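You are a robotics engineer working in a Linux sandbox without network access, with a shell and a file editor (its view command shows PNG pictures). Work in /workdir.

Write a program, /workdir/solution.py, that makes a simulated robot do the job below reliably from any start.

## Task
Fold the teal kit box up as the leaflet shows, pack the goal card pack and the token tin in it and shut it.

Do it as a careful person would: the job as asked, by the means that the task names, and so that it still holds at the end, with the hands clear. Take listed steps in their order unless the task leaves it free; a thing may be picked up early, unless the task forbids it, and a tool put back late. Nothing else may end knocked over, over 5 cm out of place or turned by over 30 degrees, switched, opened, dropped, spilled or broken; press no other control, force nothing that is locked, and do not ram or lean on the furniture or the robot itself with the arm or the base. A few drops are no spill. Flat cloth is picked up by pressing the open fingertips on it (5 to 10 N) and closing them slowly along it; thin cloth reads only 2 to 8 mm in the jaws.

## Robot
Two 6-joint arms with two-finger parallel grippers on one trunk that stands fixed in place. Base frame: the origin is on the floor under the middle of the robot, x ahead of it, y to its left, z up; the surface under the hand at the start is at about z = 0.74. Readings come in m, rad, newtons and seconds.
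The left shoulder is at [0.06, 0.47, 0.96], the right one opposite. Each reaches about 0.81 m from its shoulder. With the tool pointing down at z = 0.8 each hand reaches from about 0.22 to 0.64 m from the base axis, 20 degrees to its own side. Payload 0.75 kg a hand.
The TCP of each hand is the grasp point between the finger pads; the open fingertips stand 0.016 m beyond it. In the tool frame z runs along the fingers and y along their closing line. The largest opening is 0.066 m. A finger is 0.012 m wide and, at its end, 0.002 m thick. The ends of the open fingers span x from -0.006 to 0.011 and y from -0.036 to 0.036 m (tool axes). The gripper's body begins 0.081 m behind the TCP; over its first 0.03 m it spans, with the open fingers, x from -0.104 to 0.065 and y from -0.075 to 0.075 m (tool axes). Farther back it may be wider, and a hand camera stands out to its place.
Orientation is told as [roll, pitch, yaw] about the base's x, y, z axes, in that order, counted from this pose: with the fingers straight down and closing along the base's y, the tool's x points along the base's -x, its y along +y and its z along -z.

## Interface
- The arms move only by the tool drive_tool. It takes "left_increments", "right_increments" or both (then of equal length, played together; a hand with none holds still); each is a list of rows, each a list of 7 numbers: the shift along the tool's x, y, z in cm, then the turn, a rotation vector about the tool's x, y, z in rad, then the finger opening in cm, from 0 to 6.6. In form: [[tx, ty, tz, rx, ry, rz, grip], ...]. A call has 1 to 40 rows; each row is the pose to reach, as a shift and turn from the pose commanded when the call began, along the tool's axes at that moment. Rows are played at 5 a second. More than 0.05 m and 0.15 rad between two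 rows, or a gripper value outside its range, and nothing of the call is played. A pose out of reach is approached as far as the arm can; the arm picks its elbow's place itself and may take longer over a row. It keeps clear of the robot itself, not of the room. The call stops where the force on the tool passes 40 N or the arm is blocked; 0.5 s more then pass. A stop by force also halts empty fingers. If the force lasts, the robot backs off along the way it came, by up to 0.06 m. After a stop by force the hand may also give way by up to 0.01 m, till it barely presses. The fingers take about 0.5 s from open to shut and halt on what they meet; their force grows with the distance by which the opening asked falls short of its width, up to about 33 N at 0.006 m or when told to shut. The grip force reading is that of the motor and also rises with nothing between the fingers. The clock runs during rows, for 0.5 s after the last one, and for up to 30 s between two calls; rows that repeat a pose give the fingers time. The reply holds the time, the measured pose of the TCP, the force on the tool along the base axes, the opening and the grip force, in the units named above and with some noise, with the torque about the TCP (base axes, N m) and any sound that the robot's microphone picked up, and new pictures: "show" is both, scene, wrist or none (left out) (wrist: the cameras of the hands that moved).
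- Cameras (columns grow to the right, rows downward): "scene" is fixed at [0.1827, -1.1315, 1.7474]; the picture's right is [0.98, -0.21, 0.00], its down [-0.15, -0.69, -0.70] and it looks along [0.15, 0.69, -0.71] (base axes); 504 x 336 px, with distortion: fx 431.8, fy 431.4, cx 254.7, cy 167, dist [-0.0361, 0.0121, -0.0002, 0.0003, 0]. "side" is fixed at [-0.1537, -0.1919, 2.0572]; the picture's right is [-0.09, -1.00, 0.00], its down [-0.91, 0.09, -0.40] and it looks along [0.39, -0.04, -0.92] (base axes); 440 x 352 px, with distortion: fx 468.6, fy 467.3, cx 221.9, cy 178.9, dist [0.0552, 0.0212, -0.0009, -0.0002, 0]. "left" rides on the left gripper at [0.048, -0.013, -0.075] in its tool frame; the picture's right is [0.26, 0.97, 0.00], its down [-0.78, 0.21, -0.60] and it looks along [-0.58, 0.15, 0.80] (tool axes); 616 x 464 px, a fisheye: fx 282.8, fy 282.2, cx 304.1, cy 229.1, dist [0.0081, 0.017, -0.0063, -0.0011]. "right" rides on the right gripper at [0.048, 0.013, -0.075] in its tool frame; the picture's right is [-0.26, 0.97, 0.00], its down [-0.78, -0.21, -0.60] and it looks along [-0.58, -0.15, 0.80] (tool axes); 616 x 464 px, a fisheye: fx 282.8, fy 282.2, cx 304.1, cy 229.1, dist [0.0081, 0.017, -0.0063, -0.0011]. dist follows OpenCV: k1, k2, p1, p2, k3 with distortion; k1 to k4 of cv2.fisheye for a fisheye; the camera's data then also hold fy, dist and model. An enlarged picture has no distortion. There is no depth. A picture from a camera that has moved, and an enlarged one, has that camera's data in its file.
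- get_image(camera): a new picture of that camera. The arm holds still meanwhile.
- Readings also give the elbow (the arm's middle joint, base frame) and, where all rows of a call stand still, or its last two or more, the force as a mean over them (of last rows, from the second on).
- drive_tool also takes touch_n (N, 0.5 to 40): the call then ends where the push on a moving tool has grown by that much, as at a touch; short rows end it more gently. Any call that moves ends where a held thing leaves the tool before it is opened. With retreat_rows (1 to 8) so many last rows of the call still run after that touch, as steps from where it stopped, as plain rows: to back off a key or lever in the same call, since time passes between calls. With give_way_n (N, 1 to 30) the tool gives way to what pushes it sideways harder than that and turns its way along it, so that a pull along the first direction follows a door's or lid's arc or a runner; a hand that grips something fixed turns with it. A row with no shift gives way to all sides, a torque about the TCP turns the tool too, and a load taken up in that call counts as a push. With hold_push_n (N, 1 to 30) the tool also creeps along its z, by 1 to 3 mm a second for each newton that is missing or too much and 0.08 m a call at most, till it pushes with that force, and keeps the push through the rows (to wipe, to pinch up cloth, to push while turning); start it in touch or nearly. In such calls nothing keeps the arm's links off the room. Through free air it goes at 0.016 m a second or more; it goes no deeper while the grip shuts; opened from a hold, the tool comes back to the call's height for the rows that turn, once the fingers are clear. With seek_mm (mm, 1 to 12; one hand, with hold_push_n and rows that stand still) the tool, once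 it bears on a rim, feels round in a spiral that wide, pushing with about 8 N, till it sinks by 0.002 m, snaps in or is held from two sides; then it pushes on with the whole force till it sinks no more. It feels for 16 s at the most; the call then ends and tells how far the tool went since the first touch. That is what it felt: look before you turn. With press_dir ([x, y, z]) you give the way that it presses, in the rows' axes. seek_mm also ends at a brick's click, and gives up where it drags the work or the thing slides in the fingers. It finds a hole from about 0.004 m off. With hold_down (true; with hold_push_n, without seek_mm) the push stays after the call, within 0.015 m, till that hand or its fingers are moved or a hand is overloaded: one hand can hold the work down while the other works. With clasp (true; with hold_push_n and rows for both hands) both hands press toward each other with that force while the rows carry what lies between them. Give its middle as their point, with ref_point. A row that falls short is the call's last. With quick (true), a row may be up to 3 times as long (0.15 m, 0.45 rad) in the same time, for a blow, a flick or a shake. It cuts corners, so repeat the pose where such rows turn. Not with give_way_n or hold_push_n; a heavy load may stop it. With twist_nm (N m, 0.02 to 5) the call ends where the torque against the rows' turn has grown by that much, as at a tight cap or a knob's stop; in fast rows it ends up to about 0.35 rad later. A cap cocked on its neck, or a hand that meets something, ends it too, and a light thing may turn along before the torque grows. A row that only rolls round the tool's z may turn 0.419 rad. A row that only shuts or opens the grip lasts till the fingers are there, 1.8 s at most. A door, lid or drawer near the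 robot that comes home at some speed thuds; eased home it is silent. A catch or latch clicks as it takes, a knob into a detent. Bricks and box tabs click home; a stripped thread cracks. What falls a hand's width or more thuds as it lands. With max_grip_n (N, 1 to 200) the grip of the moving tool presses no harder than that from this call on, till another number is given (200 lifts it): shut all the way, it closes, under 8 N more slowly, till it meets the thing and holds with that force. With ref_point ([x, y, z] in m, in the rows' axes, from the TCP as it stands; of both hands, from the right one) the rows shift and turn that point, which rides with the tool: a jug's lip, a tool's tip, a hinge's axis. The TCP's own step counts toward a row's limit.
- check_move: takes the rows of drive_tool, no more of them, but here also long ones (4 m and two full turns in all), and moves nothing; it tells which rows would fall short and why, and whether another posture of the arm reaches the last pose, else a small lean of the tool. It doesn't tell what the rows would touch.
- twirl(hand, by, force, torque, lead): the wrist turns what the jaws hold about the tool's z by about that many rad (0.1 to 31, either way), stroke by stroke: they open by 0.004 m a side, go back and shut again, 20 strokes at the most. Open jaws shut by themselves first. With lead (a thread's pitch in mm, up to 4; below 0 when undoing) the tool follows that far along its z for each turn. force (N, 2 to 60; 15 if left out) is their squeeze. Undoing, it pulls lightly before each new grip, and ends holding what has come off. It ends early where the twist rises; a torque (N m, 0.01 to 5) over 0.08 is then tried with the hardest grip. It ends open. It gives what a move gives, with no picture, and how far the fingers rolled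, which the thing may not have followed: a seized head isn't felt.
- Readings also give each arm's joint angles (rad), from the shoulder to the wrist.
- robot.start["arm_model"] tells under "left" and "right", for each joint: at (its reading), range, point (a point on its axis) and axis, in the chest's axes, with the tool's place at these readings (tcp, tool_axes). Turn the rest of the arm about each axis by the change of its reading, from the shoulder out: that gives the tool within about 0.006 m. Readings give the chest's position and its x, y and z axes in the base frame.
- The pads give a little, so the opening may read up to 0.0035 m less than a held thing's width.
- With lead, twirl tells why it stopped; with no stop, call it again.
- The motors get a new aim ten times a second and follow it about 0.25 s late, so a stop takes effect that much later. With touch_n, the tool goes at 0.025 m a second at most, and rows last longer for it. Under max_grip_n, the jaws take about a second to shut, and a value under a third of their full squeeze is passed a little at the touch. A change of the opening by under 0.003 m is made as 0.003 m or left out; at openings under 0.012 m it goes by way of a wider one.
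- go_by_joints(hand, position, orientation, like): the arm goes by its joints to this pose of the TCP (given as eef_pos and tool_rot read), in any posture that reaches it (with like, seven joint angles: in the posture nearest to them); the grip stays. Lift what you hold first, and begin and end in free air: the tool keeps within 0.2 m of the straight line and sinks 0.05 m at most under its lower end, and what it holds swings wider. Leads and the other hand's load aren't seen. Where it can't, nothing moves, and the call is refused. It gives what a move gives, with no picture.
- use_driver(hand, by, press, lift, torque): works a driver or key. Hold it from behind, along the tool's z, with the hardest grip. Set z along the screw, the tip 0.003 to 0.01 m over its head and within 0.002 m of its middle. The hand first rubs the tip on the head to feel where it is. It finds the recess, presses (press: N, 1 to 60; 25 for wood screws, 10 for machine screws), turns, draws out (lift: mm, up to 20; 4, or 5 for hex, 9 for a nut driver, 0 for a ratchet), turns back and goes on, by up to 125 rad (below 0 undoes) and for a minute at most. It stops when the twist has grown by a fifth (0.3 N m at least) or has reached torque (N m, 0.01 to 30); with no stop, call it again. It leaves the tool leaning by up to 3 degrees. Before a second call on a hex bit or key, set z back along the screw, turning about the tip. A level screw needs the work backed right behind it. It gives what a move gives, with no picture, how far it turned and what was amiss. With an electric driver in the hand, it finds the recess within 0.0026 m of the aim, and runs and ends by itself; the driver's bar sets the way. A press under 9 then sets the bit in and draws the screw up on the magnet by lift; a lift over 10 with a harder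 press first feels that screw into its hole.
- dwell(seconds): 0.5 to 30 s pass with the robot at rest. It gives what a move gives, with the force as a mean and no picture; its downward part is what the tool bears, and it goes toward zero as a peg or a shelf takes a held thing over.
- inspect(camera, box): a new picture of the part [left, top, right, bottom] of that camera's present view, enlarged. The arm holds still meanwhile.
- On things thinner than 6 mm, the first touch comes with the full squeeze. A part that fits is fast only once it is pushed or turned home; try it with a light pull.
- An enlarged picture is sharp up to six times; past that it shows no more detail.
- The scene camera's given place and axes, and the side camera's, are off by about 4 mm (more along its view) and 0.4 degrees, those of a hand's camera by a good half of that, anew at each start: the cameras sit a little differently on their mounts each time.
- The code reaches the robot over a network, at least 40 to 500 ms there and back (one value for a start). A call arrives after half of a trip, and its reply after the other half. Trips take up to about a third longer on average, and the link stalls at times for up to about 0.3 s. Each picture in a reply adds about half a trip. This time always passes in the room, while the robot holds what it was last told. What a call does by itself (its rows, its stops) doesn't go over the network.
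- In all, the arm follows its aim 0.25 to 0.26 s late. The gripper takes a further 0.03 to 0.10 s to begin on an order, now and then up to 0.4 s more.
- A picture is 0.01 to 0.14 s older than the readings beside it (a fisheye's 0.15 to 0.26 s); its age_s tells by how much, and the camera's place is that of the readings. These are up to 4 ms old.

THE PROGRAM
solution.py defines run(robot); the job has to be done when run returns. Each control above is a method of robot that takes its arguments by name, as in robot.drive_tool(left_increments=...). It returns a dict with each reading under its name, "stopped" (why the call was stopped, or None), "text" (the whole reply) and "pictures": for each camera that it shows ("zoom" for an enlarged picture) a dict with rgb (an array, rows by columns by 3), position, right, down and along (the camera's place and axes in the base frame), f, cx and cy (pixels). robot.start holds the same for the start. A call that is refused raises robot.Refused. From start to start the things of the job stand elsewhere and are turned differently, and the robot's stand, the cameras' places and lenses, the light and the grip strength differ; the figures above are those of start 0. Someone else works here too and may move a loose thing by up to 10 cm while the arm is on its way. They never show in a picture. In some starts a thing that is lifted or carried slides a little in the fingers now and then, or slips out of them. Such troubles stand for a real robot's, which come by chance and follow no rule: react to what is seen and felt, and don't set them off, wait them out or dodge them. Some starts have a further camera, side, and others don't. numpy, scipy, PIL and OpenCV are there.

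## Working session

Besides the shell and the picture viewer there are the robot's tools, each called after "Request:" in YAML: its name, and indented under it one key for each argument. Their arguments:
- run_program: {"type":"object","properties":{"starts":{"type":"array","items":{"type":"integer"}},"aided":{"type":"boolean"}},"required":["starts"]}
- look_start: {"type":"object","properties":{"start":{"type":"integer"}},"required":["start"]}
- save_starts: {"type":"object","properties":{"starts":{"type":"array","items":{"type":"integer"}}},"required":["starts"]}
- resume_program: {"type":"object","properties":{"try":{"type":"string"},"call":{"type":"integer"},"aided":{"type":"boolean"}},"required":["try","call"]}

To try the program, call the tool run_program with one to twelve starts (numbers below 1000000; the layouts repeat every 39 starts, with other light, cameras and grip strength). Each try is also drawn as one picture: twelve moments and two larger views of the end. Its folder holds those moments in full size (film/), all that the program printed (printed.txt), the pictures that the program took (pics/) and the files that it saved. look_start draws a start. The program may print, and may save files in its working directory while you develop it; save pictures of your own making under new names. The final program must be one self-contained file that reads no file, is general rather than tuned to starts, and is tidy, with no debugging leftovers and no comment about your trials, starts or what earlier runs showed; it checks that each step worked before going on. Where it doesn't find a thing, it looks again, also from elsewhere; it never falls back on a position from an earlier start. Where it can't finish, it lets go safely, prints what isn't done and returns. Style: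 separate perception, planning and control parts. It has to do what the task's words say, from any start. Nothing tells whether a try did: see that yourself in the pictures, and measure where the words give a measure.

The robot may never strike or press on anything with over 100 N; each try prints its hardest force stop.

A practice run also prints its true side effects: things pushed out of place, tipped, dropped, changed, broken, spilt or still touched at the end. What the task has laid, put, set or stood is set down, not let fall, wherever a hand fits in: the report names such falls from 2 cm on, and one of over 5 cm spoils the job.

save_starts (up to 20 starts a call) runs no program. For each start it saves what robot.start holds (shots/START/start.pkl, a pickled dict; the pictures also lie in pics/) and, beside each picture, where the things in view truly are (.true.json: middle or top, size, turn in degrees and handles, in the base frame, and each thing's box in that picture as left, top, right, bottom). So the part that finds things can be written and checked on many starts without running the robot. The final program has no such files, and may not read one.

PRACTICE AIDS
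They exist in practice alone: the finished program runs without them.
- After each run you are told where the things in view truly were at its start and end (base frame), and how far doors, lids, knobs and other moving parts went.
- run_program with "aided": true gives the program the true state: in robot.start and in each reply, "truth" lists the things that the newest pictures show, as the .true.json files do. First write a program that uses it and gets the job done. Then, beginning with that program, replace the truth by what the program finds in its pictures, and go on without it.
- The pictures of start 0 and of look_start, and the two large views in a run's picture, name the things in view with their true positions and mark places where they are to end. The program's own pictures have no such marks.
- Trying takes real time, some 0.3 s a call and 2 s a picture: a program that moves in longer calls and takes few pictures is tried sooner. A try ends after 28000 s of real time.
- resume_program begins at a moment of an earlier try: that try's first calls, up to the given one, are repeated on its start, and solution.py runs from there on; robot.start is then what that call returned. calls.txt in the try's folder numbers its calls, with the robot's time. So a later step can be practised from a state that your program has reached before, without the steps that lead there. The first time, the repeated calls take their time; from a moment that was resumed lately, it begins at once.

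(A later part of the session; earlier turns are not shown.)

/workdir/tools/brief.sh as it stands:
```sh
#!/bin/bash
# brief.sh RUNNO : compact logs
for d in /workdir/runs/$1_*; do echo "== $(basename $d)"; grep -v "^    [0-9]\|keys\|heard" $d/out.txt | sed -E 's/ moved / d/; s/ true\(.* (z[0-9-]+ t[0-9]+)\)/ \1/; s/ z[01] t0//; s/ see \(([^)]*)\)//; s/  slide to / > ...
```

Request:
run_program:
  starts: [1,2,4,5,9,12]
  aided: true

```text
start 1: the program ran to its end; ended at 1052 s after 421 calls; force stops 2, the hardest at 40 N; side effects: none; picture: runs/068_start1/film.png
truly, at the start (base frame, m): teal kit box middle [0.288, -0.027, 0.741], turned -25.0 degrees; goal card pack middle [0.555, -0.123, 0.749], turned -167.0 degrees; teal kit box inside top [0.289, -0.025, 0.743], turned -25.0 degrees; token tin middle [0.516, 0.104, 0.749], turned 133.0 degrees; teal kit box lid middle [0.365, 0.137, 0.741], turned to 0.0 degrees (shut 90.0, open 0.0); teal kit box lid flap middle [0.4, 0.213, 0.741], turned to 0.0 degrees (shut 90.0, open 0.0); teal kit box left lid wing middle [0.279, 0.18, 0.741], turned to 0.0 degrees (shut 90.0, open 0.0); teal kit box right lid wing middle [0.453, 0.099, 0.741], turned to 0.0 degrees (shut 90.0, open 0.0); teal kit box back wall middle [0.327, 0.057, 0.741], turned to -0.0 degrees (shut 90.0, open 0.0); teal kit box right front ear middle [0.343, -0.158, 0.741], turned to -0.0 degrees (shut 90.0, open 0.0); teal kit box left back ear middle [0.232, 0.102, 0.741], turned to 0.0 degrees (shut 90.0, open 0.0); teal kit box right back ear middle [0.423, 0.012, 0.741], turned to 0.0 degrees (shut 90.0, open 0.0); teal kit box inner wall middle [0.227, -0.156, 0.741], turned to 0.0 degrees (shut 90.0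, open 0.0); teal kit box wall top middle [0.238, -0.134, 0.741], turned to -0.0 degrees (shut 90.0, open 0.0); teal kit box right side middle [0.384, -0.072, 0.741], turned to 0.0 degrees (shut 90.0, open 0.0); teal kit box front wall middle [0.248, -0.111, 0.741], turned to -0.0 degrees (shut 90.0, open 0.0)
truly, at the end (base frame, m): teal kit box middle [0.336, -0.014, 0.741], turned -3.0 degrees; goal card pack middle [0.556, -0.123, 0.749], turned -166.0 degrees; teal kit box inside top [0.336, -0.013, 0.743], turned -3.0 degrees; token tin middle [0.531, 0.095, 0.749], turned 147.0 degrees; teal kit box lid flap middle [0.342, 0.111, 0.913], turned to 53.4 degrees (shut 90.0, open 0.0); teal kit box lid middle [0.341, 0.105, 0.836], turned to 32.1 degrees (shut 90.0, open 0.0); teal kit box right lid wing middle [0.419, 0.087, 0.842], turned to 95.5 degrees (shut 90.0, open 0.0); teal kit box left lid wing middle [0.263, 0.093, 0.842], turned to 96.5 degrees (shut 90.0, open 0.0); teal kit box wall top middle [0.333, -0.083, 0.785], turned to 86.6 degrees (shut 90.0, open 0.0); teal kit box right front ear middle [0.39, -0.085, 0.763], turned to 89.5 degrees (shut 90.0, open 0.0); teal kit box front wall middle [0.333, -0.086, 0.763], turned to 89.3 degrees (shut 90.0, open 0.0); teal kit box inner wall middle [0.333, -0.079, 0.764], turned to 92.4 degrees (shut 90.0, open 0.0); teal kit box back wall middle [0.34, 0.073, 0.756], turned to 43.5 degrees (shut 90.0, open 0.0); teal kit box right back ear middle [0.399, 0.052, 0.763], turned to 87.2 degrees (shut 90.0, open 0.0); teal kit box left front ear middle [0.276, -0.08, 0.763], turned to 89.5 degrees (shut 90.0, open 0.0); teal kit box right side middle [0.42, -0.018, 0.763], turned to 89.1 degrees (shut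 90.0, open 0.0)
truly, parts that move: teal kit box lid turns from 90 (shut) to 0 (open) degrees: 0 at the start, 0 to 55.6 on the way, 32.1 at the end; teal kit box lid flap turns from 90 (shut) to 0 (open) degrees: 0 at the start, 0 to 102.2 on the way, 53.4 at the end; teal kit box left lid wing turns from 90 (shut) to 0 (open) degrees: 0 at the start, 0 to 172 on the way, 96.5 at the end; teal kit box right lid wing turns from 90 (shut) to 0 (open) degrees: 0 at the start, 0 to 172 on the way, 95.5 at the end; teal kit box back wall turns from 90 (shut) to 0 (open) degrees: -0 at the start, -2.2 to 90.6 on the way, 43.5 at the end; teal kit box right front ear turns from 90 (shut) to 0 (open) degrees: -0 at the start, -20.7 to 170.8 on the way, 89.5 at the end; teal kit box left back ear turns from 90 (shut) to 0 (open) degrees: 0 at the start, -23 to 164.4 on the way, 87.9 at the end; teal kit box right back ear turns from 90 (shut) to 0 (open) degrees: 0 at the start, -24.3 to 162.6 on the way, 87.2 at the end

start 2: the program ran to its end; ended at 920 s after 325 calls; force stops 0; side effects: none; picture: runs/068_start2/film.png
truly, at the start (base frame, m): teal kit box middle [0.32, 0.034, 0.741], turned -37.0 degrees; goal card pack middle [0.571, -0.126, 0.749], turned -87.0 degrees; teal kit box inside top [0.321, 0.035, 0.743], turned -37.0 degrees; token tin middle [0.547, -0.004, 0.749], turned -156.0 degrees; teal kit box right front ear middle [0.346, -0.106, 0.741], turned to -0.0 degrees (shut 90.0, open 0.0); teal kit box right side middle [0.404, -0.03, 0.741], turned to 0.0 degrees (shut 90.0, open 0.0); teal kit box front wall middle [0.263, -0.041, 0.741], turned to -0.0 degrees (shut 90.0, open 0.0); teal kit box wall top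 middle [0.248, -0.06, 0.741], turned to -0.0 degrees (shut 90.0, open 0.0); teal kit box inner wall middle [0.234, -0.08, 0.741], turned to 0.0 degrees (shut 90.0, open 0.0); teal kit box back wall middle [0.376, 0.108, 0.741], turned to -0.0 degrees (shut 90.0, open 0.0); teal kit box left back ear middle [0.291, 0.171, 0.741], turned to 0.0 degrees (shut 90.0, open 0.0); teal kit box right back ear middle [0.459, 0.044, 0.741], turned to 0.0 degrees (shut 90.0, open 0.0); teal kit box left side middle [0.235, 0.098, 0.741], turned to 0.0 degrees (shut 90.0, open 0.0); teal kit box lid middle [0.429, 0.179, 0.741], turned to -0.0 degrees (shut 90.0, open 0.0); teal kit box left lid wing middle [0.354, 0.238, 0.741], turned to 0.0 degrees (shut 90.0, open 0.0); teal kit box right lid wing middle [0.507, 0.123, 0.741], turned to 0.0 degrees (shut 90.0, open 0.0)
truly, at the end (base frame, m): teal kit box middle [0.346, -0.091, 0.742], turned -10.0 degrees; goal card pack middle [0.571, -0.126, 0.749], turned -87.0 degrees; teal kit box inside top [0.346, -0.089, 0.743], turned -10.0 degrees; token tin middle [0.547, -0.004, 0.749], turned -156.0 degrees; teal kit box lid flap middle [0.387, 0.153, 0.813], turned to 1.3 degrees (shut 90.0, open 0.0); teal kit box wall top middle [0.334, -0.158, 0.785], turned to 79.7 degrees (shut 90.0, open 0.0); teal kit box lid middle [0.375, 0.08, 0.773], turned to 28.4 degrees (shut 90.0, open 0.0); teal kit box right front ear middle [0.391, -0.168, 0.764], turned to 89.5 degrees (shut 90.0, open 0.0); teal kit box inner wall middle [0.335, -0.155, 0.765], turned to 99.2 degrees (shut 90.0, open 0.0); teal kit box front wall middle [0.334, -0.162, 0.763], turned to 89.4 degrees (shut 90.0, open 0.0); teal kit box right lid wing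 middle [0.469, 0.067, 0.774], turned to 0.0 degrees (shut 90.0, open 0.0); teal kit box left lid wing middle [0.281, 0.098, 0.774], turned to 1.2 degrees (shut 90.0, open 0.0); teal kit box right side middle [0.429, -0.105, 0.763], turned to 88.7 degrees (shut 90.0, open 0.0); teal kit box right back ear middle [0.416, -0.033, 0.764], turned to 88.9 degrees (shut 90.0, open 0.0); teal kit box left front ear middle [0.278, -0.149, 0.763], turned to 89.5 degrees (shut 90.0, open 0.0); teal kit box left back ear middle [0.298, -0.012, 0.764], turned to 87.0 degrees (shut 90.0, open 0.0)
truly, parts that move: teal kit box right front ear turns from 90 (shut) to 0 (open) degrees: -0 at the start, -19.8 to 152.2 on the way, 89.5 at the end; teal kit box right side turns from 90 (shut) to 0 (open) degrees: 0 at the start, 0 to 144 on the way, 88.7 at the end; teal kit box front wall turns from 90 (shut) to 0 (open) degrees: -0 at the start, -2.9 to 90.7 on the way, 89.4 at the end; teal kit box wall top turns from 90 (shut) to 0 (open) degrees: -0 at the start, -0.1 to 80.7 on the way, 79.7 at the end; teal kit box inner wall turns from 90 (shut) to 0 (open) degrees: 0 at the start, 0 to 125.3 on the way, 99.2 at the end; teal kit box back wall turns from 90 (shut) to 0 (open) degrees: -0 at the start, -2.6 to 3.6 on the way, -0.4 at the end; teal kit box left back ear turns from 90 (shut) to 0 (open) degrees: 0 at the start, -23.3 to 160.1 on the way, 87 at the end; teal kit box right back ear turns from 90 (shut) to 0 (open) degrees: 0 at the start, -21.6 to 163.8 on the way, 88.9 at the end

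start 4: the program ran to its end; ended at 35 s after 11 calls; force stops 0; side effects: none; picture: runs/068_start4/film.png
truly, at the start (base frame, m): teal kit box middle [0.291, 0.011, 0.741], turned 30.0 degrees; goal card pack middle [0.482, -0.078, 0.749], turned 2.0 degrees; teal kit box inside top [0.29, 0.012, 0.743], turned 30.0 degrees; token tin middle [0.456, 0.125, 0.749], turned -113.0 degrees; teal kit box right back ear middle [0.337, 0.144, 0.741], turned to 0.0 degrees (shut 90.0, open 0.0); teal kit box right side middle [0.383, 0.063, 0.741], turned to 0.0 degrees (shut 90.0, open 0.0); teal kit box back wall middle [0.245, 0.092, 0.741], turned to -0.0 degrees (shut 90.0, open 0.0); teal kit box right lid wing middle [0.283, 0.218, 0.741], turned to 0.0 degrees (shut 90.0, open 0.0); teal kit box lid middle [0.202, 0.169, 0.741], turned to 0.0 degrees (shut 90.0, open 0.0); teal kit box wall top middle [0.35, -0.092, 0.741], turned to 0.0 degrees (shut 90.0, open 0.0); teal kit box inner wall middle [0.362, -0.113, 0.741], turned to 0.0 degrees (shut 90.0, open 0.0); teal kit box front wall middle [0.337, -0.07, 0.741], turned to -0.0 degrees (shut 90.0, open 0.0); teal kit box left front ear middle [0.247, -0.124, 0.741], turned to -0.0 degrees (shut 90.0, open 0.0); teal kit box right front ear middle [0.43, -0.02, 0.741], turned to -0.0 degrees (shut 90.0, open 0.0); teal kit box left back ear middle [0.154, 0.039, 0.741], turned to 0.0 degrees (shut 90.0, open 0.0); teal kit box left side middle [0.199, -0.041, 0.741], turned to 0.0 degrees (shut 90.0, open 0.0)
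truly, at the end (base frame, m): teal kit box middle [0.291, 0.011, 0.741], turned 30.0 degrees; goal card pack middle [0.482, -0.078, 0.749], turned 2.0 degrees; teal kit box inside top [0.29, 0.012, 0.743], turned 30.0 degrees; token tin middle [0.456, 0.125, 0.749], turned -113.0 degrees; teal kit box right back ear middle [0.337, 0.144, 0.741], turned to 0.0 degrees (shut 90.0, open 0.0); teal kit box left front ear middle [0.247, -0.124, 0.741], turned to -0.0 degrees (shut 90.0, open 0.0); teal kit box front wall middle [0.337, -0.07, 0.741], turned to -0.0 degrees (shut 90.0, open 0.0); teal kit box wall top middle [0.35, -0.092, 0.741], turned to 0.0 degrees (shut 90.0, open 0.0); teal kit box right lid wing middle [0.283, 0.218, 0.741], turned to 0.0 degrees (shut 90.0, open 0.0); teal kit box back wall middle [0.245, 0.092, 0.741], turned to -0.0 degrees (shut 90.0, open 0.0); teal kit box inner wall middle [0.362, -0.113, 0.741], turned to 0.0 degrees (shut 90.0, open 0.0); teal kit box lid middle [0.202, 0.169, 0.741], turned to 0.0 degrees (shut 90.0, open 0.0); teal kit box left side middle [0.199, -0.041, 0.741], turned to 0.0 degrees (shut 90.0, open 0.0); teal kit box right side middle [0.383, 0.063, 0.741], turned to 0.0 degrees (shut 90.0, open 0.0); teal kit box lid flap middle [0.16, 0.241, 0.741], turned to 0.0 degrees (shut 90.0, open 0.0); teal kit box right front ear middle [0.43, -0.02, 0.741], turned to -0.0 degrees (shut 90.0, open 0.0)
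truly, parts that move: teal kit box right back ear turns from 90 (shut) to 0 (open) degrees: 0 at the start, 0 to 0 on the way, 0 at the end; teal kit box right side turns from 90 (shut) to 0 (open) degrees: 0 at the start, 0 to 0 on the way, 0 at the end; teal kit box back wall turns from 90 (shut) to 0 (open) degrees: -0 at the start, -0 to -0 on the way, -0 at the end; teal kit box right lid wing turns from 90 (shut) to 0 (open) degrees: 0 at the start, 0 to 0 on the way, 0 at the end; teal kit box lid turns from 90 (shut) to 0 (open) degrees: 0 at the start, 0 to 0 on the way, 0 at the end; teal kit box wall top turns from 90 (shut) to 0 (open) degrees: 0 at the start, 0 to 0 on the way, 0 at the end; teal kit box inner wall turns from 90 (shut) to 0 (open) degrees: 0 at the start, 0 to 0 on the way, 0 at the end; teal kit box front wall turns from 90 (shut) to 0 (open) degrees: -0 at the start, -0 to -0 on the way, -0 at the end

start 5: the program ran to its end; ended at 38 s after 11 calls; force stops 0; side effects: none; picture: runs/068_start5/film.png
truly, at the start (base frame, m): teal kit box middle [0.251, 0.018, 0.741], turned -11.0 degrees; goal card pack middle [0.485, -0.062, 0.749], turned -56.0 degrees; teal kit box inside top [0.251, 0.02, 0.743], turned -11.0 degrees; token tin middle [0.443, 0.092, 0.749], turned -137.0 degrees; teal kit box right lid wing middle [0.38, 0.18, 0.741], turned to 0.0 degrees (shut 90.0, open 0.0); teal kit box lid middle [0.285, 0.196, 0.741], turned to -0.0 degrees (shut 90.0, open 0.0); teal kit box lid flap middle [0.301, 0.278, 0.741], turned to 0.0 degrees (shut 90.0, open 0.0); teal kit box right back ear middle [0.372, 0.089, 0.741], turned to 0.0 degrees (shut 90.0, open 0.0); teal kit box back wall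 middle [0.268, 0.109, 0.741], turned to -0.0 degrees (shut 90.0, open 0.0); teal kit box left lid wing middle [0.192, 0.217, 0.741], turned to 0.0 degrees (shut 90.0, open 0.0); teal kit box front wall middle [0.233, -0.074, 0.741], turned to -0.0 degrees (shut 90.0, open 0.0); teal kit box wall top middle [0.228, -0.098, 0.741], turned to -0.0 degrees (shut 90.0, open 0.0); teal kit box inner wall middle [0.223, -0.122, 0.741], turned to 0.0 degrees (shut 90.0, open 0.0); teal kit box right front ear middle [0.336, -0.096, 0.741], turned to -0.0 degrees (shut 90.0, open 0.0); teal kit box left back ear middle [0.165, 0.129, 0.741], turned to 0.0 degrees (shut 90.0, open 0.0); teal kit box right side middle [0.354, -0.002, 0.741], turned to 0.0 degrees (shut 90.0, open 0.0)
truly, at the end (base frame, m): teal kit box middle [0.251, 0.018, 0.741], turned -11.0 degrees; goal card pack middle [0.485, -0.062, 0.749], turned -56.0 degrees; teal kit box inside top [0.251, 0.02, 0.743], turned -11.0 degrees; token tin middle [0.443, 0.092, 0.749], turned -137.0 degrees; teal kit box lid middle [0.285, 0.196, 0.741], turned to -0.0 degrees (shut 90.0, open 0.0); teal kit box back wall middle [0.268, 0.109, 0.741], turned to -0.0 degrees (shut 90.0, open 0.0); teal kit box right front ear middle [0.336, -0.096, 0.741], turned to -0.0 degrees (shut 90.0, open 0.0); teal kit box wall top middle [0.228, -0.098, 0.741], turned to -0.0 degrees (shut 90.0, open 0.0); teal kit box front wall middle [0.233, -0.074, 0.741], turned to -0.0 degrees (shut 90.0, open 0.0); teal kit box inner wall middle [0.223, -0.122, 0.741], turned to 0.0 degrees (shut 90.0, open 0.0); teal kit box right lid wing middle [0.38, 0.18, 0.741], turned to 0.0 degrees (shut 90.0, open 0.0); teal kit box right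 back ear middle [0.372, 0.089, 0.741], turned to 0.0 degrees (shut 90.0, open 0.0); teal kit box left lid wing middle [0.192, 0.217, 0.741], turned to 0.0 degrees (shut 90.0, open 0.0); teal kit box right side middle [0.354, -0.002, 0.741], turned to 0.0 degrees (shut 90.0, open 0.0); teal kit box lid flap middle [0.301, 0.278, 0.741], turned to 0.0 degrees (shut 90.0, open 0.0); teal kit box left back ear middle [0.165, 0.129, 0.741], turned to 0.0 degrees (shut 90.0, open 0.0)
truly, parts that move: teal kit box right lid wing turns from 90 (shut) to 0 (open) degrees: 0 at the start, 0 to 0 on the way, 0 at the end; teal kit box lid turns from 90 (shut) to 0 (open) degrees: -0 at the start, -0 to -0 on the way, -0 at the end; teal kit box lid flap turns from 90 (shut) to 0 (open) degrees: 0 at the start, 0 to 0 on the way, 0 at the end; teal kit box right back ear turns from 90 (shut) to 0 (open) degrees: 0 at the start, 0 to 0 on the way, 0 at the end; teal kit box back wall turns from 90 (shut) to 0 (open) degrees: -0 at the start, -0 to -0 on the way, -0 at the end; teal kit box left lid wing turns from 90 (shut) to 0 (open) degrees: 0 at the start, 0 to 0 on the way, 0 at the end; teal kit box front wall turns from 90 (shut) to 0 (open) degrees: -0 at the start, -0 to -0 on the way, -0 at the end; teal kit box wall top turns from 90 (shut) to 0 (open) degrees: -0 at the start, -0 to -0 on the way, -0 at the end

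start 9: the program ran to its end; ended at 132 s after 47 calls; force stops 0; side effects: none; picture: runs/068_start9/film.png
truly, at the start (base frame, m): teal kit box middle [0.279, 0.116, 0.741], turned 17.0 degrees; goal card pack middle [0.518, 0.02, 0.749], turned -123.0 degrees; teal kit box inside top [0.278, 0.118, 0.743], turned 17.0 degrees; token tin middle [0.437, 0.2, 0.749], turned -169.0 degrees; teal kit box inner wall middle [0.319, -0.02, 0.741], turned to -0.0 degrees (shut 90.0, open 0.0); teal kit box wall top middle [0.312, 0.003, 0.741], turned to -0.0 degrees (shut 90.0, open 0.0); teal kit box front wall middle [0.305, 0.027, 0.741], turned to -0.0 degrees (shut 90.0, open 0.0); teal kit box right front ear middle [0.407, 0.055, 0.741], turned to -0.0 degrees (shut 90.0, open 0.0); teal kit box left front ear middle [0.205, -0.005, 0.741], turned to -0.0 degrees (shut 90.0, open 0.0); teal kit box right side middle [0.38, 0.146, 0.741], turned to 0.0 degrees (shut 90.0, open 0.0); teal kit box left side middle [0.177, 0.086, 0.741], turned to 0.0 degrees (shut 90.0, open 0.0); teal kit box back wall middle [0.252, 0.206, 0.741], turned to -0.0 degrees (shut 90.0, open 0.0); teal kit box right back ear middle [0.353, 0.235, 0.741], turned to 0.0 degrees (shut 90.0, open 0.0); teal kit box right lid wing middle [0.318, 0.32, 0.741], turned to 0.0 degrees (shut 90.0, open 0.0); teal kit box left back ear middle [0.151, 0.175, 0.741], turned to 0.0 degrees (shut 90.0, open 0.0); teal kit box lid middle [0.227, 0.29, 0.741], turned to -0.0 degrees (shut 90.0, open 0.0)
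truly, at the end (base frame, m): teal kit box middle [0.279, 0.116, 0.741], turned 17.0 degrees; goal card pack middle [0.518, 0.02, 0.749], turned -123.0 degrees; teal kit box inside top [0.278, 0.118, 0.743], turned 17.0 degrees; token tin middle [0.437, 0.2, 0.749], turned -169.0 degrees; teal kit box wall top middle [0.312, 0.003, 0.741], turned to -0.0 degrees (shut 90.0, open 0.0); teal kit box inner wall middle [0.319, -0.02, 0.741], turned to -0.0 degrees (shut 90.0, open 0.0); teal kit box front wall middle [0.305, 0.027, 0.741], turned to -0.0 degrees (shut 90.0, open 0.0); teal kit box right back ear middle [0.353, 0.235, 0.741], turned to 0.0 degrees (shut 90.0, open 0.0); teal kit box right lid wing middle [0.318, 0.32, 0.741], turned to 0.0 degrees (shut 90.0, open 0.0); teal kit box right front ear middle [0.407, 0.055, 0.741], turned to -0.0 degrees (shut 90.0, open 0.0); teal kit box back wall middle [0.252, 0.206, 0.741], turned to -0.0 degrees (shut 90.0, open 0.0); teal kit box lid middle [0.227, 0.29, 0.741], turned to -0.0 degrees (shut 90.0, open 0.0); teal kit box left front ear middle [0.205, -0.005, 0.741], turned to -0.0 degrees (shut 90.0, open 0.0); teal kit box right side middle [0.38, 0.146, 0.741], turned to 0.0 degrees (shut 90.0, open 0.0); teal kit box lid flap middle [0.203, 0.37, 0.741], turned to -0.0 degrees (shut 90.0, open 0.0); teal kit box left side middle [0.177, 0.086, 0.741], turned to 0.0 degrees (shut 90.0, open 0.0)
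truly, parts that move: teal kit box inner wall turns from 90 (shut) to 0 (open) degrees: -0 at the start, -0 to -0 on the way, -0 at the end; teal kit box wall top turns from 90 (shut) to 0 (open) degrees: -0 at the start, -0 to -0 on the way, -0 at the end; teal kit box front wall turns from 90 (shut) to 0 (open) degrees: -0 at the start, -0 to -0 on the way, -0 at the end; teal kit box right front ear turns from 90 (shut) to 0 (open) degrees: -0 at the start, -0 to -0 on the way, -0 at the end; teal kit box left front ear turns from 90 (shut) to 0 (open) degrees: -0 at the start, -0 to -0 on the way, -0 at the end; teal kit box right side turns from 90 (shut) to 0 (open) degrees: 0 at the start, 0 to 0 on the way, 0 at the end; teal kit box left side turns from 90 (shut) to 0 (open) degrees: 0 at the start, 0 to 0 on the way, 0 at the end; teal kit box back wall turns from 90 (shut) to 0 (open) degrees: -0 at the start, -0 to -0 on the way, -0 at the end

start 12: the program ran to its end; ended at 1046 s after 393 calls; force stops 1, the hardest at 40 N; side effects: none; picture: runs/068_start12/film.png
truly, at the start (base frame, m): teal kit box middle [0.435, 0.003, 0.741], turned 23.0 degrees; goal card pack middle [0.624, 0.149, 0.749], turned -155.0 degrees; teal kit box inside top [0.434, 0.005, 0.743], turned 23.0 degrees; token tin middle [0.62, -0.099, 0.749], turned -45.0 degrees; teal kit box right lid wing middle [0.45, 0.21, 0.741], turned to 0.0 degrees (shut 90.0, open 0.0); teal kit box lid flap middle [0.33, 0.246, 0.741], turned to 0.0 degrees (shut 90.0, open 0.0); teal kit box lid middle [0.363, 0.169, 0.741], turned to -0.0 degrees (shut 90.0, open 0.0); teal kit box right back ear middle [0.495, 0.13, 0.741], turned to 0.0 degrees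 (shut 90.0, open 0.0); teal kit box back wall middle [0.398, 0.089, 0.741], turned to -0.0 degrees (shut 90.0, open 0.0); teal kit box left lid wing middle [0.274, 0.134, 0.741], turned to 0.0 degrees (shut 90.0, open 0.0); teal kit box right side middle [0.532, 0.045, 0.741], turned to 0.0 degrees (shut 90.0, open 0.0); teal kit box left back ear middle [0.301, 0.046, 0.741], turned to 0.0 degrees (shut 90.0, open 0.0); red wedge middle [0.335, -0.879, 0.757], turned 90.0 degrees; hub disc middle [0.45, -0.85, 0.745], turned -90.0 degrees; teal kit box left side middle [0.338, -0.039, 0.741], turned to 0.0 degrees (shut 90.0, open 0.0); wheel leaflet middle [0.629, -0.865, 0.873], turned -90.0 degrees
truly, at the end (base frame, m): teal kit box middle [0.352, 0.006, 0.741], turned -8.0 degrees; goal card pack middle [0.378, 0.0, 0.752], turned 172.0 degrees; teal kit box inside top [0.352, 0.008, 0.743], turned -8.0 degrees; token tin middle [0.319, 0.012, 0.752], turned -52.0 degrees; teal kit box wall top middle [0.343, -0.062, 0.785], turned to 88.0 degrees (shut 90.0, open 0.0); teal kit box right front ear middle [0.399, -0.069, 0.763], turned to 89.5 degrees (shut 90.0, open 0.0); teal kit box front wall middle [0.342, -0.065, 0.763], turned to 89.3 degrees (shut 90.0, open 0.0); teal kit box inner wall middle [0.343, -0.058, 0.764], turned to 91.0 degrees (shut 90.0, open 0.0); teal kit box lid flap middle [0.344, -0.054, 0.761], turned to 84.3 degrees (shut 90.0, open 0.0); teal kit box back wall middle [0.361, 0.078, 0.763], turned to 87.5 degrees (shut 90.0, open 0.0); teal kit box lid middle [0.353, 0.013, 0.781], turned to 95.3 degrees (shut 90.0, open 0.0); teal kit box right back ear middle [0.42, 0.066, 0.763], turned to 89.4 degrees (shut 90.0, open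 0.0); teal kit box right lid wing middle [0.43, 0.0, 0.765], turned to 92.7 degrees (shut 90.0, open 0.0); teal kit box right side middle [0.435, -0.005, 0.763], turned to 89.6 degrees (shut 90.0, open 0.0); teal kit box left back ear middle [0.301, 0.081, 0.763], turned to 89.8 degrees (shut 90.0, open 0.0); teal kit box left front ear middle [0.286, -0.054, 0.763], turned to 89.5 degrees (shut 90.0, open 0.0)
truly, parts that move: teal kit box right lid wing turns from 90 (shut) to 0 (open) degrees: 0 at the start, 0 to 172 on the way, 92.7 at the end; teal kit box lid flap turns from 90 (shut) to 0 (open) degrees: 0 at the start, 0 to 127.8 on the way, 84.3 at the end; teal kit box lid turns from 90 (shut) to 0 (open) degrees: -0 at the start, -0 to 95.3 on the way, 95.3 at the end; teal kit box right back ear turns from 90 (shut) to 0 (open) degrees: 0 at the start, -21.4 to 162.1 on the way, 89.4 at the end; teal kit box back wall turns from 90 (shut) to 0 (open) degrees: -0 at the start, -1.9 to 90.8 on the way, 87.5 at the end; teal kit box left lid wing turns from 90 (shut) to 0 (open) degrees: 0 at the start, 0 to 172 on the way, 98.8 at the end; teal kit box right side turns from 90 (shut) to 0 (open) degrees: 0 at the start, 0 to 144.1 on the way, 89.6 at the end; teal kit box left back ear turns from 90 (shut) to 0 (open) degrees: 0 at the start, -22.7 to 162.8 on the way, 89.8 at the end
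```

```bash
cd /workdir; tools/brief.sh 068
```

```text
== 068_start1

#33
#0 >(334 66 -12) 64 d(4 -4 -1) n955 m7 91 d(0 0 0) lid=29/28 n865
#1 m7 136 d(0 2 0) Fs=82/81 n862
#2 >(390 -60 18) 158 d(2 -1 0) n806 m17Trying again: (right hand): the force on the tool passed its limit at 40 N 207 d(19 14 0) Ns=83/81 Nbe=1/-8 n773
#3 >(348 -18 6) 229 d(1 1 0) n786 m21 266 d(0 -1 0) Fbe=87/87 n755
#4 >(348 122 -42) 290 d(-2 0 0) n716 m10 324 d(0 0 0) Nbe=88/87 n725
#5 m13 361 d(11 6 4) Ffe=54/54 n770 m7 more 20 398 d(0 0 0) Ffe=93/92 n768
#6 >(390 66 12) 420 d(-1 1 0) n772 m14 454 d(6 6 1) Nfe=56/55 n798 m10 more 20 487 d(0 0 0) Nfe=93/92 n792
#7 >(334 24 0) 508 d(0 -3 0) n842 m29 541 d(-2 3 1) iw=55/52 n840
#8 >(376 38 -6) 562 d(-1 1 0) n810 >(375 39 -6) 582 d(0 -2 0) n817 >(375 37 -6) 602 d(-2 1 0) n828 m19 668 d(9 -2 0) fw=85/89 wt=95/85 iw=91/93 n658
#9 >(334 -102 -18) 691 d(0 -2 0) n668 m26Trying again: the box is lifting the hand that holds it down 726 d(-1 2 -1) Nw=-1/1 n651 m26Trying again: the box is lifting the hand that holds it down 762 d(-32 1 -8) Nw=-1/1 n628 m6 803 d(-4 2 -5) Nw=56/55 n665 >(334 -102 -18) 822 d(0 2 0) n678 m24 more 20 863 d(-1 0 0) Nw=97/96 n727
#10 >(320 -32 0) 884 d(-2 2 0) n674 m19Trying again: (right hand): the force on the tool passed its limit at 40 N 919 d(15 4 10) Fw=55/48 n607 m17 959 d(-3 3 -1) Fw=96/95 n649
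#11 m9 995 d(-9 -3 -4) flap=53/53 n611
#12 >(334 -4 0) 1015 d(1 -1 0) n676 m31 1052 d(2 -4 -2) bw=47/43 n634
#13EXC TypeError("can't multiply sequence by non-int of type 'numpy.bool'") [('work', 184), ('g', 50), ('pack', 173), ('shift', 212)]t 1052 wall 1079 cpu 42 calls 421
== 068_start12

#38
#0 >(334 66 -12) 70 d(3 -5 2) n899 m19 98 d(0 0 0) lid=28/29 n842
#1 m23 144 d(1 2 0) Fs=36/38 n792 m21 183 d(-1 1 0) Fs=80/80 n844
#2 >(446 52 18) 207 d(1 1 0) n787 m15 252 d(2 8 1) Ns=81/81 Nbe=4/-7 n734
#3 m8 291 d(0 0 0) Fbe=88/87 n747
#4 m7 330 d(1 1 0) Nbe=88/88 n788
#5 >(376 10 -12) 353 d(-1 1 0) n808 m28 390 d(-1 1 0) Ffe=83/83 n797
#6 >(432 52 0) 413 d(0 1 0) n803 m26 449 d(8 11 2) Nfe=60/59 n816 m12 more 20 484 d(0 0 0) Nfe=94/94 n816
#7 >(376 -4 0) 508 d(-1 0 0) n727 m29 540 d(1 4 1) iw=54/54 n734
#8 >(376 0 1) 562 d(1 -1 0) n699 >(377 -1 1) 584 d(-2 -2 0) n692 m29 653 d(10 1 0) fw=85/89 wt=54/88 iw=34/91 n660
#9 >(362 -74 -12) 677 d(-1 -2 0) n662 m26 720 d(-4 2 -4) Nw=51/49 n725 m28 more 20Trying again: (left hand): the force on the tool passed its limit at 40 N 764 d(-6 8 -8) Nw=101/99 n782
#10 >(362 -74 0) 787 d(-1 4 0) n777 m29 828 d(4 4 3) Fw=94/93 n754
#11 m36 865 d(-6 0 -2) flap=59/58 n734
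#12 m28 903 d(4 -8 -4) bw=36/34 n775
#13 >(348 10 -6) 928 d(-1 0 0) n759 goal card pack left grip p27 (615 154 205)>(374 6 174) m18 961 d(1 0 0) n788 now (376 2 -7) own (27 -2 0) true (381 -1 173) z3 token tin right grip p27 (616 -94 300)>(311 10 294) m7 993 d(-2 2 0) n783 now (315 14 0) own (-33 2 0) true (321 11 -51) z3
#14 m25 1046 d(-2 2 -1) bw=83/87 lid=94/95 n395DONEt 1046 wall 1100 cpu 40 calls 393
== 068_start2

#37
#0 >(348 38 0) 70 d(-2 1 -6) n954 m20 100 d(0 0 0) lid=28/29 n886
#1 >(334 38 -24) 122 d(11 3 6) n879 m5 171 d(0 0 0) Fs=83/83 n863
#2 >(390 52 18) 195 d(1 -1 0) n797 m12 244 d(4 4 1) Ns=81/80 Nbe=1/-8 n725
#3 >(348 -4 6) 268 d(-1 1 0) n784 m20 308 d(0 0 0) Fbe=90/89 n780
#4 >(376 108 -42) 335 d(0 -2 0) n786 m14 372 d(1 1 0) Nbe=87/87 n779
#5 m15 413 d(0 1 0) Ffe=83/82 n782
#6 >(404 66 6) 439 d(1 1 1) n835 m14 477 d(8 8 2) Nfe=56/55 n846 >(404 66 6) 500 d(0 0 1) n837 m17 more 20 537 d(-1 0 0) Nfe=95/94 n839
#7 >(334 24 0) 562 d(0 1 1) n813 m27 596 d(1 5 1) iw=53/53 n817
#8 >(404 38 -18) 621 d(-2 1 0) n838 >(402 38 -18) 645 d(0 2 0) n825 >(402 40 -18) 669 d(-3 1 0) n855 m24 742 d(7 -1 -1) fw=89/89 wt=95/79 iw=91/99 n765
#9 >(362 -74 -12) 768 d(1 0 0) n691 m26Trying again: the box is lifting the hand that holds it down 806 d(-11 -7 -1) Nw=0/0 n724 m19Trying again: the box is lifting the hand that holds it down 844 d(-3 0 0) Nw=-1/1 n663 m19Trying again: the box is lifting the hand that holds it down 883 d(-5 1 -1) Nw=-1/1 n666 m20Trying again: the box is lifting the hand that holds it down 919 d(3 -8 4) Nw=-1/1 n695EXC Trouble('could
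== 068_start4

#34
#0EXC TypeError("can't multiply sequence by non-int of type 'numpy.bool'") [('work', 184), ('g', 50), ('fold', 151), ('make_room', 136), ('shift', 212)]t 34 wall 59 cpu 12 calls 11
== 068_start5

#38
#0EXC TypeError("can't multiply sequence by non-int of type 'numpy.bool'") [('work', 184), ('g', 50), ('fold', 151), ('make_room', 136), ('shift', 212)]t 38 wall 55 cpu 11 calls 11
== 068_start9

#34
#0 m-12 ! 48.8 right hand out of reach, approached as far as the arm can: row 19 (row 19: the arm would meet the robot's body; short by 0.009 m and 0.017 rad)Trying again: the robot could not follow a move 66 d(0 1 0) bw=-6/0 lid=8/0 n666 m-12 ! 70.8 right hand out of reach, approached as far as the arm can: row 19 (row 19: the arm would meet the robot's body; short by 0.004 m and 0.017 rad)Trying again: the robot co
```

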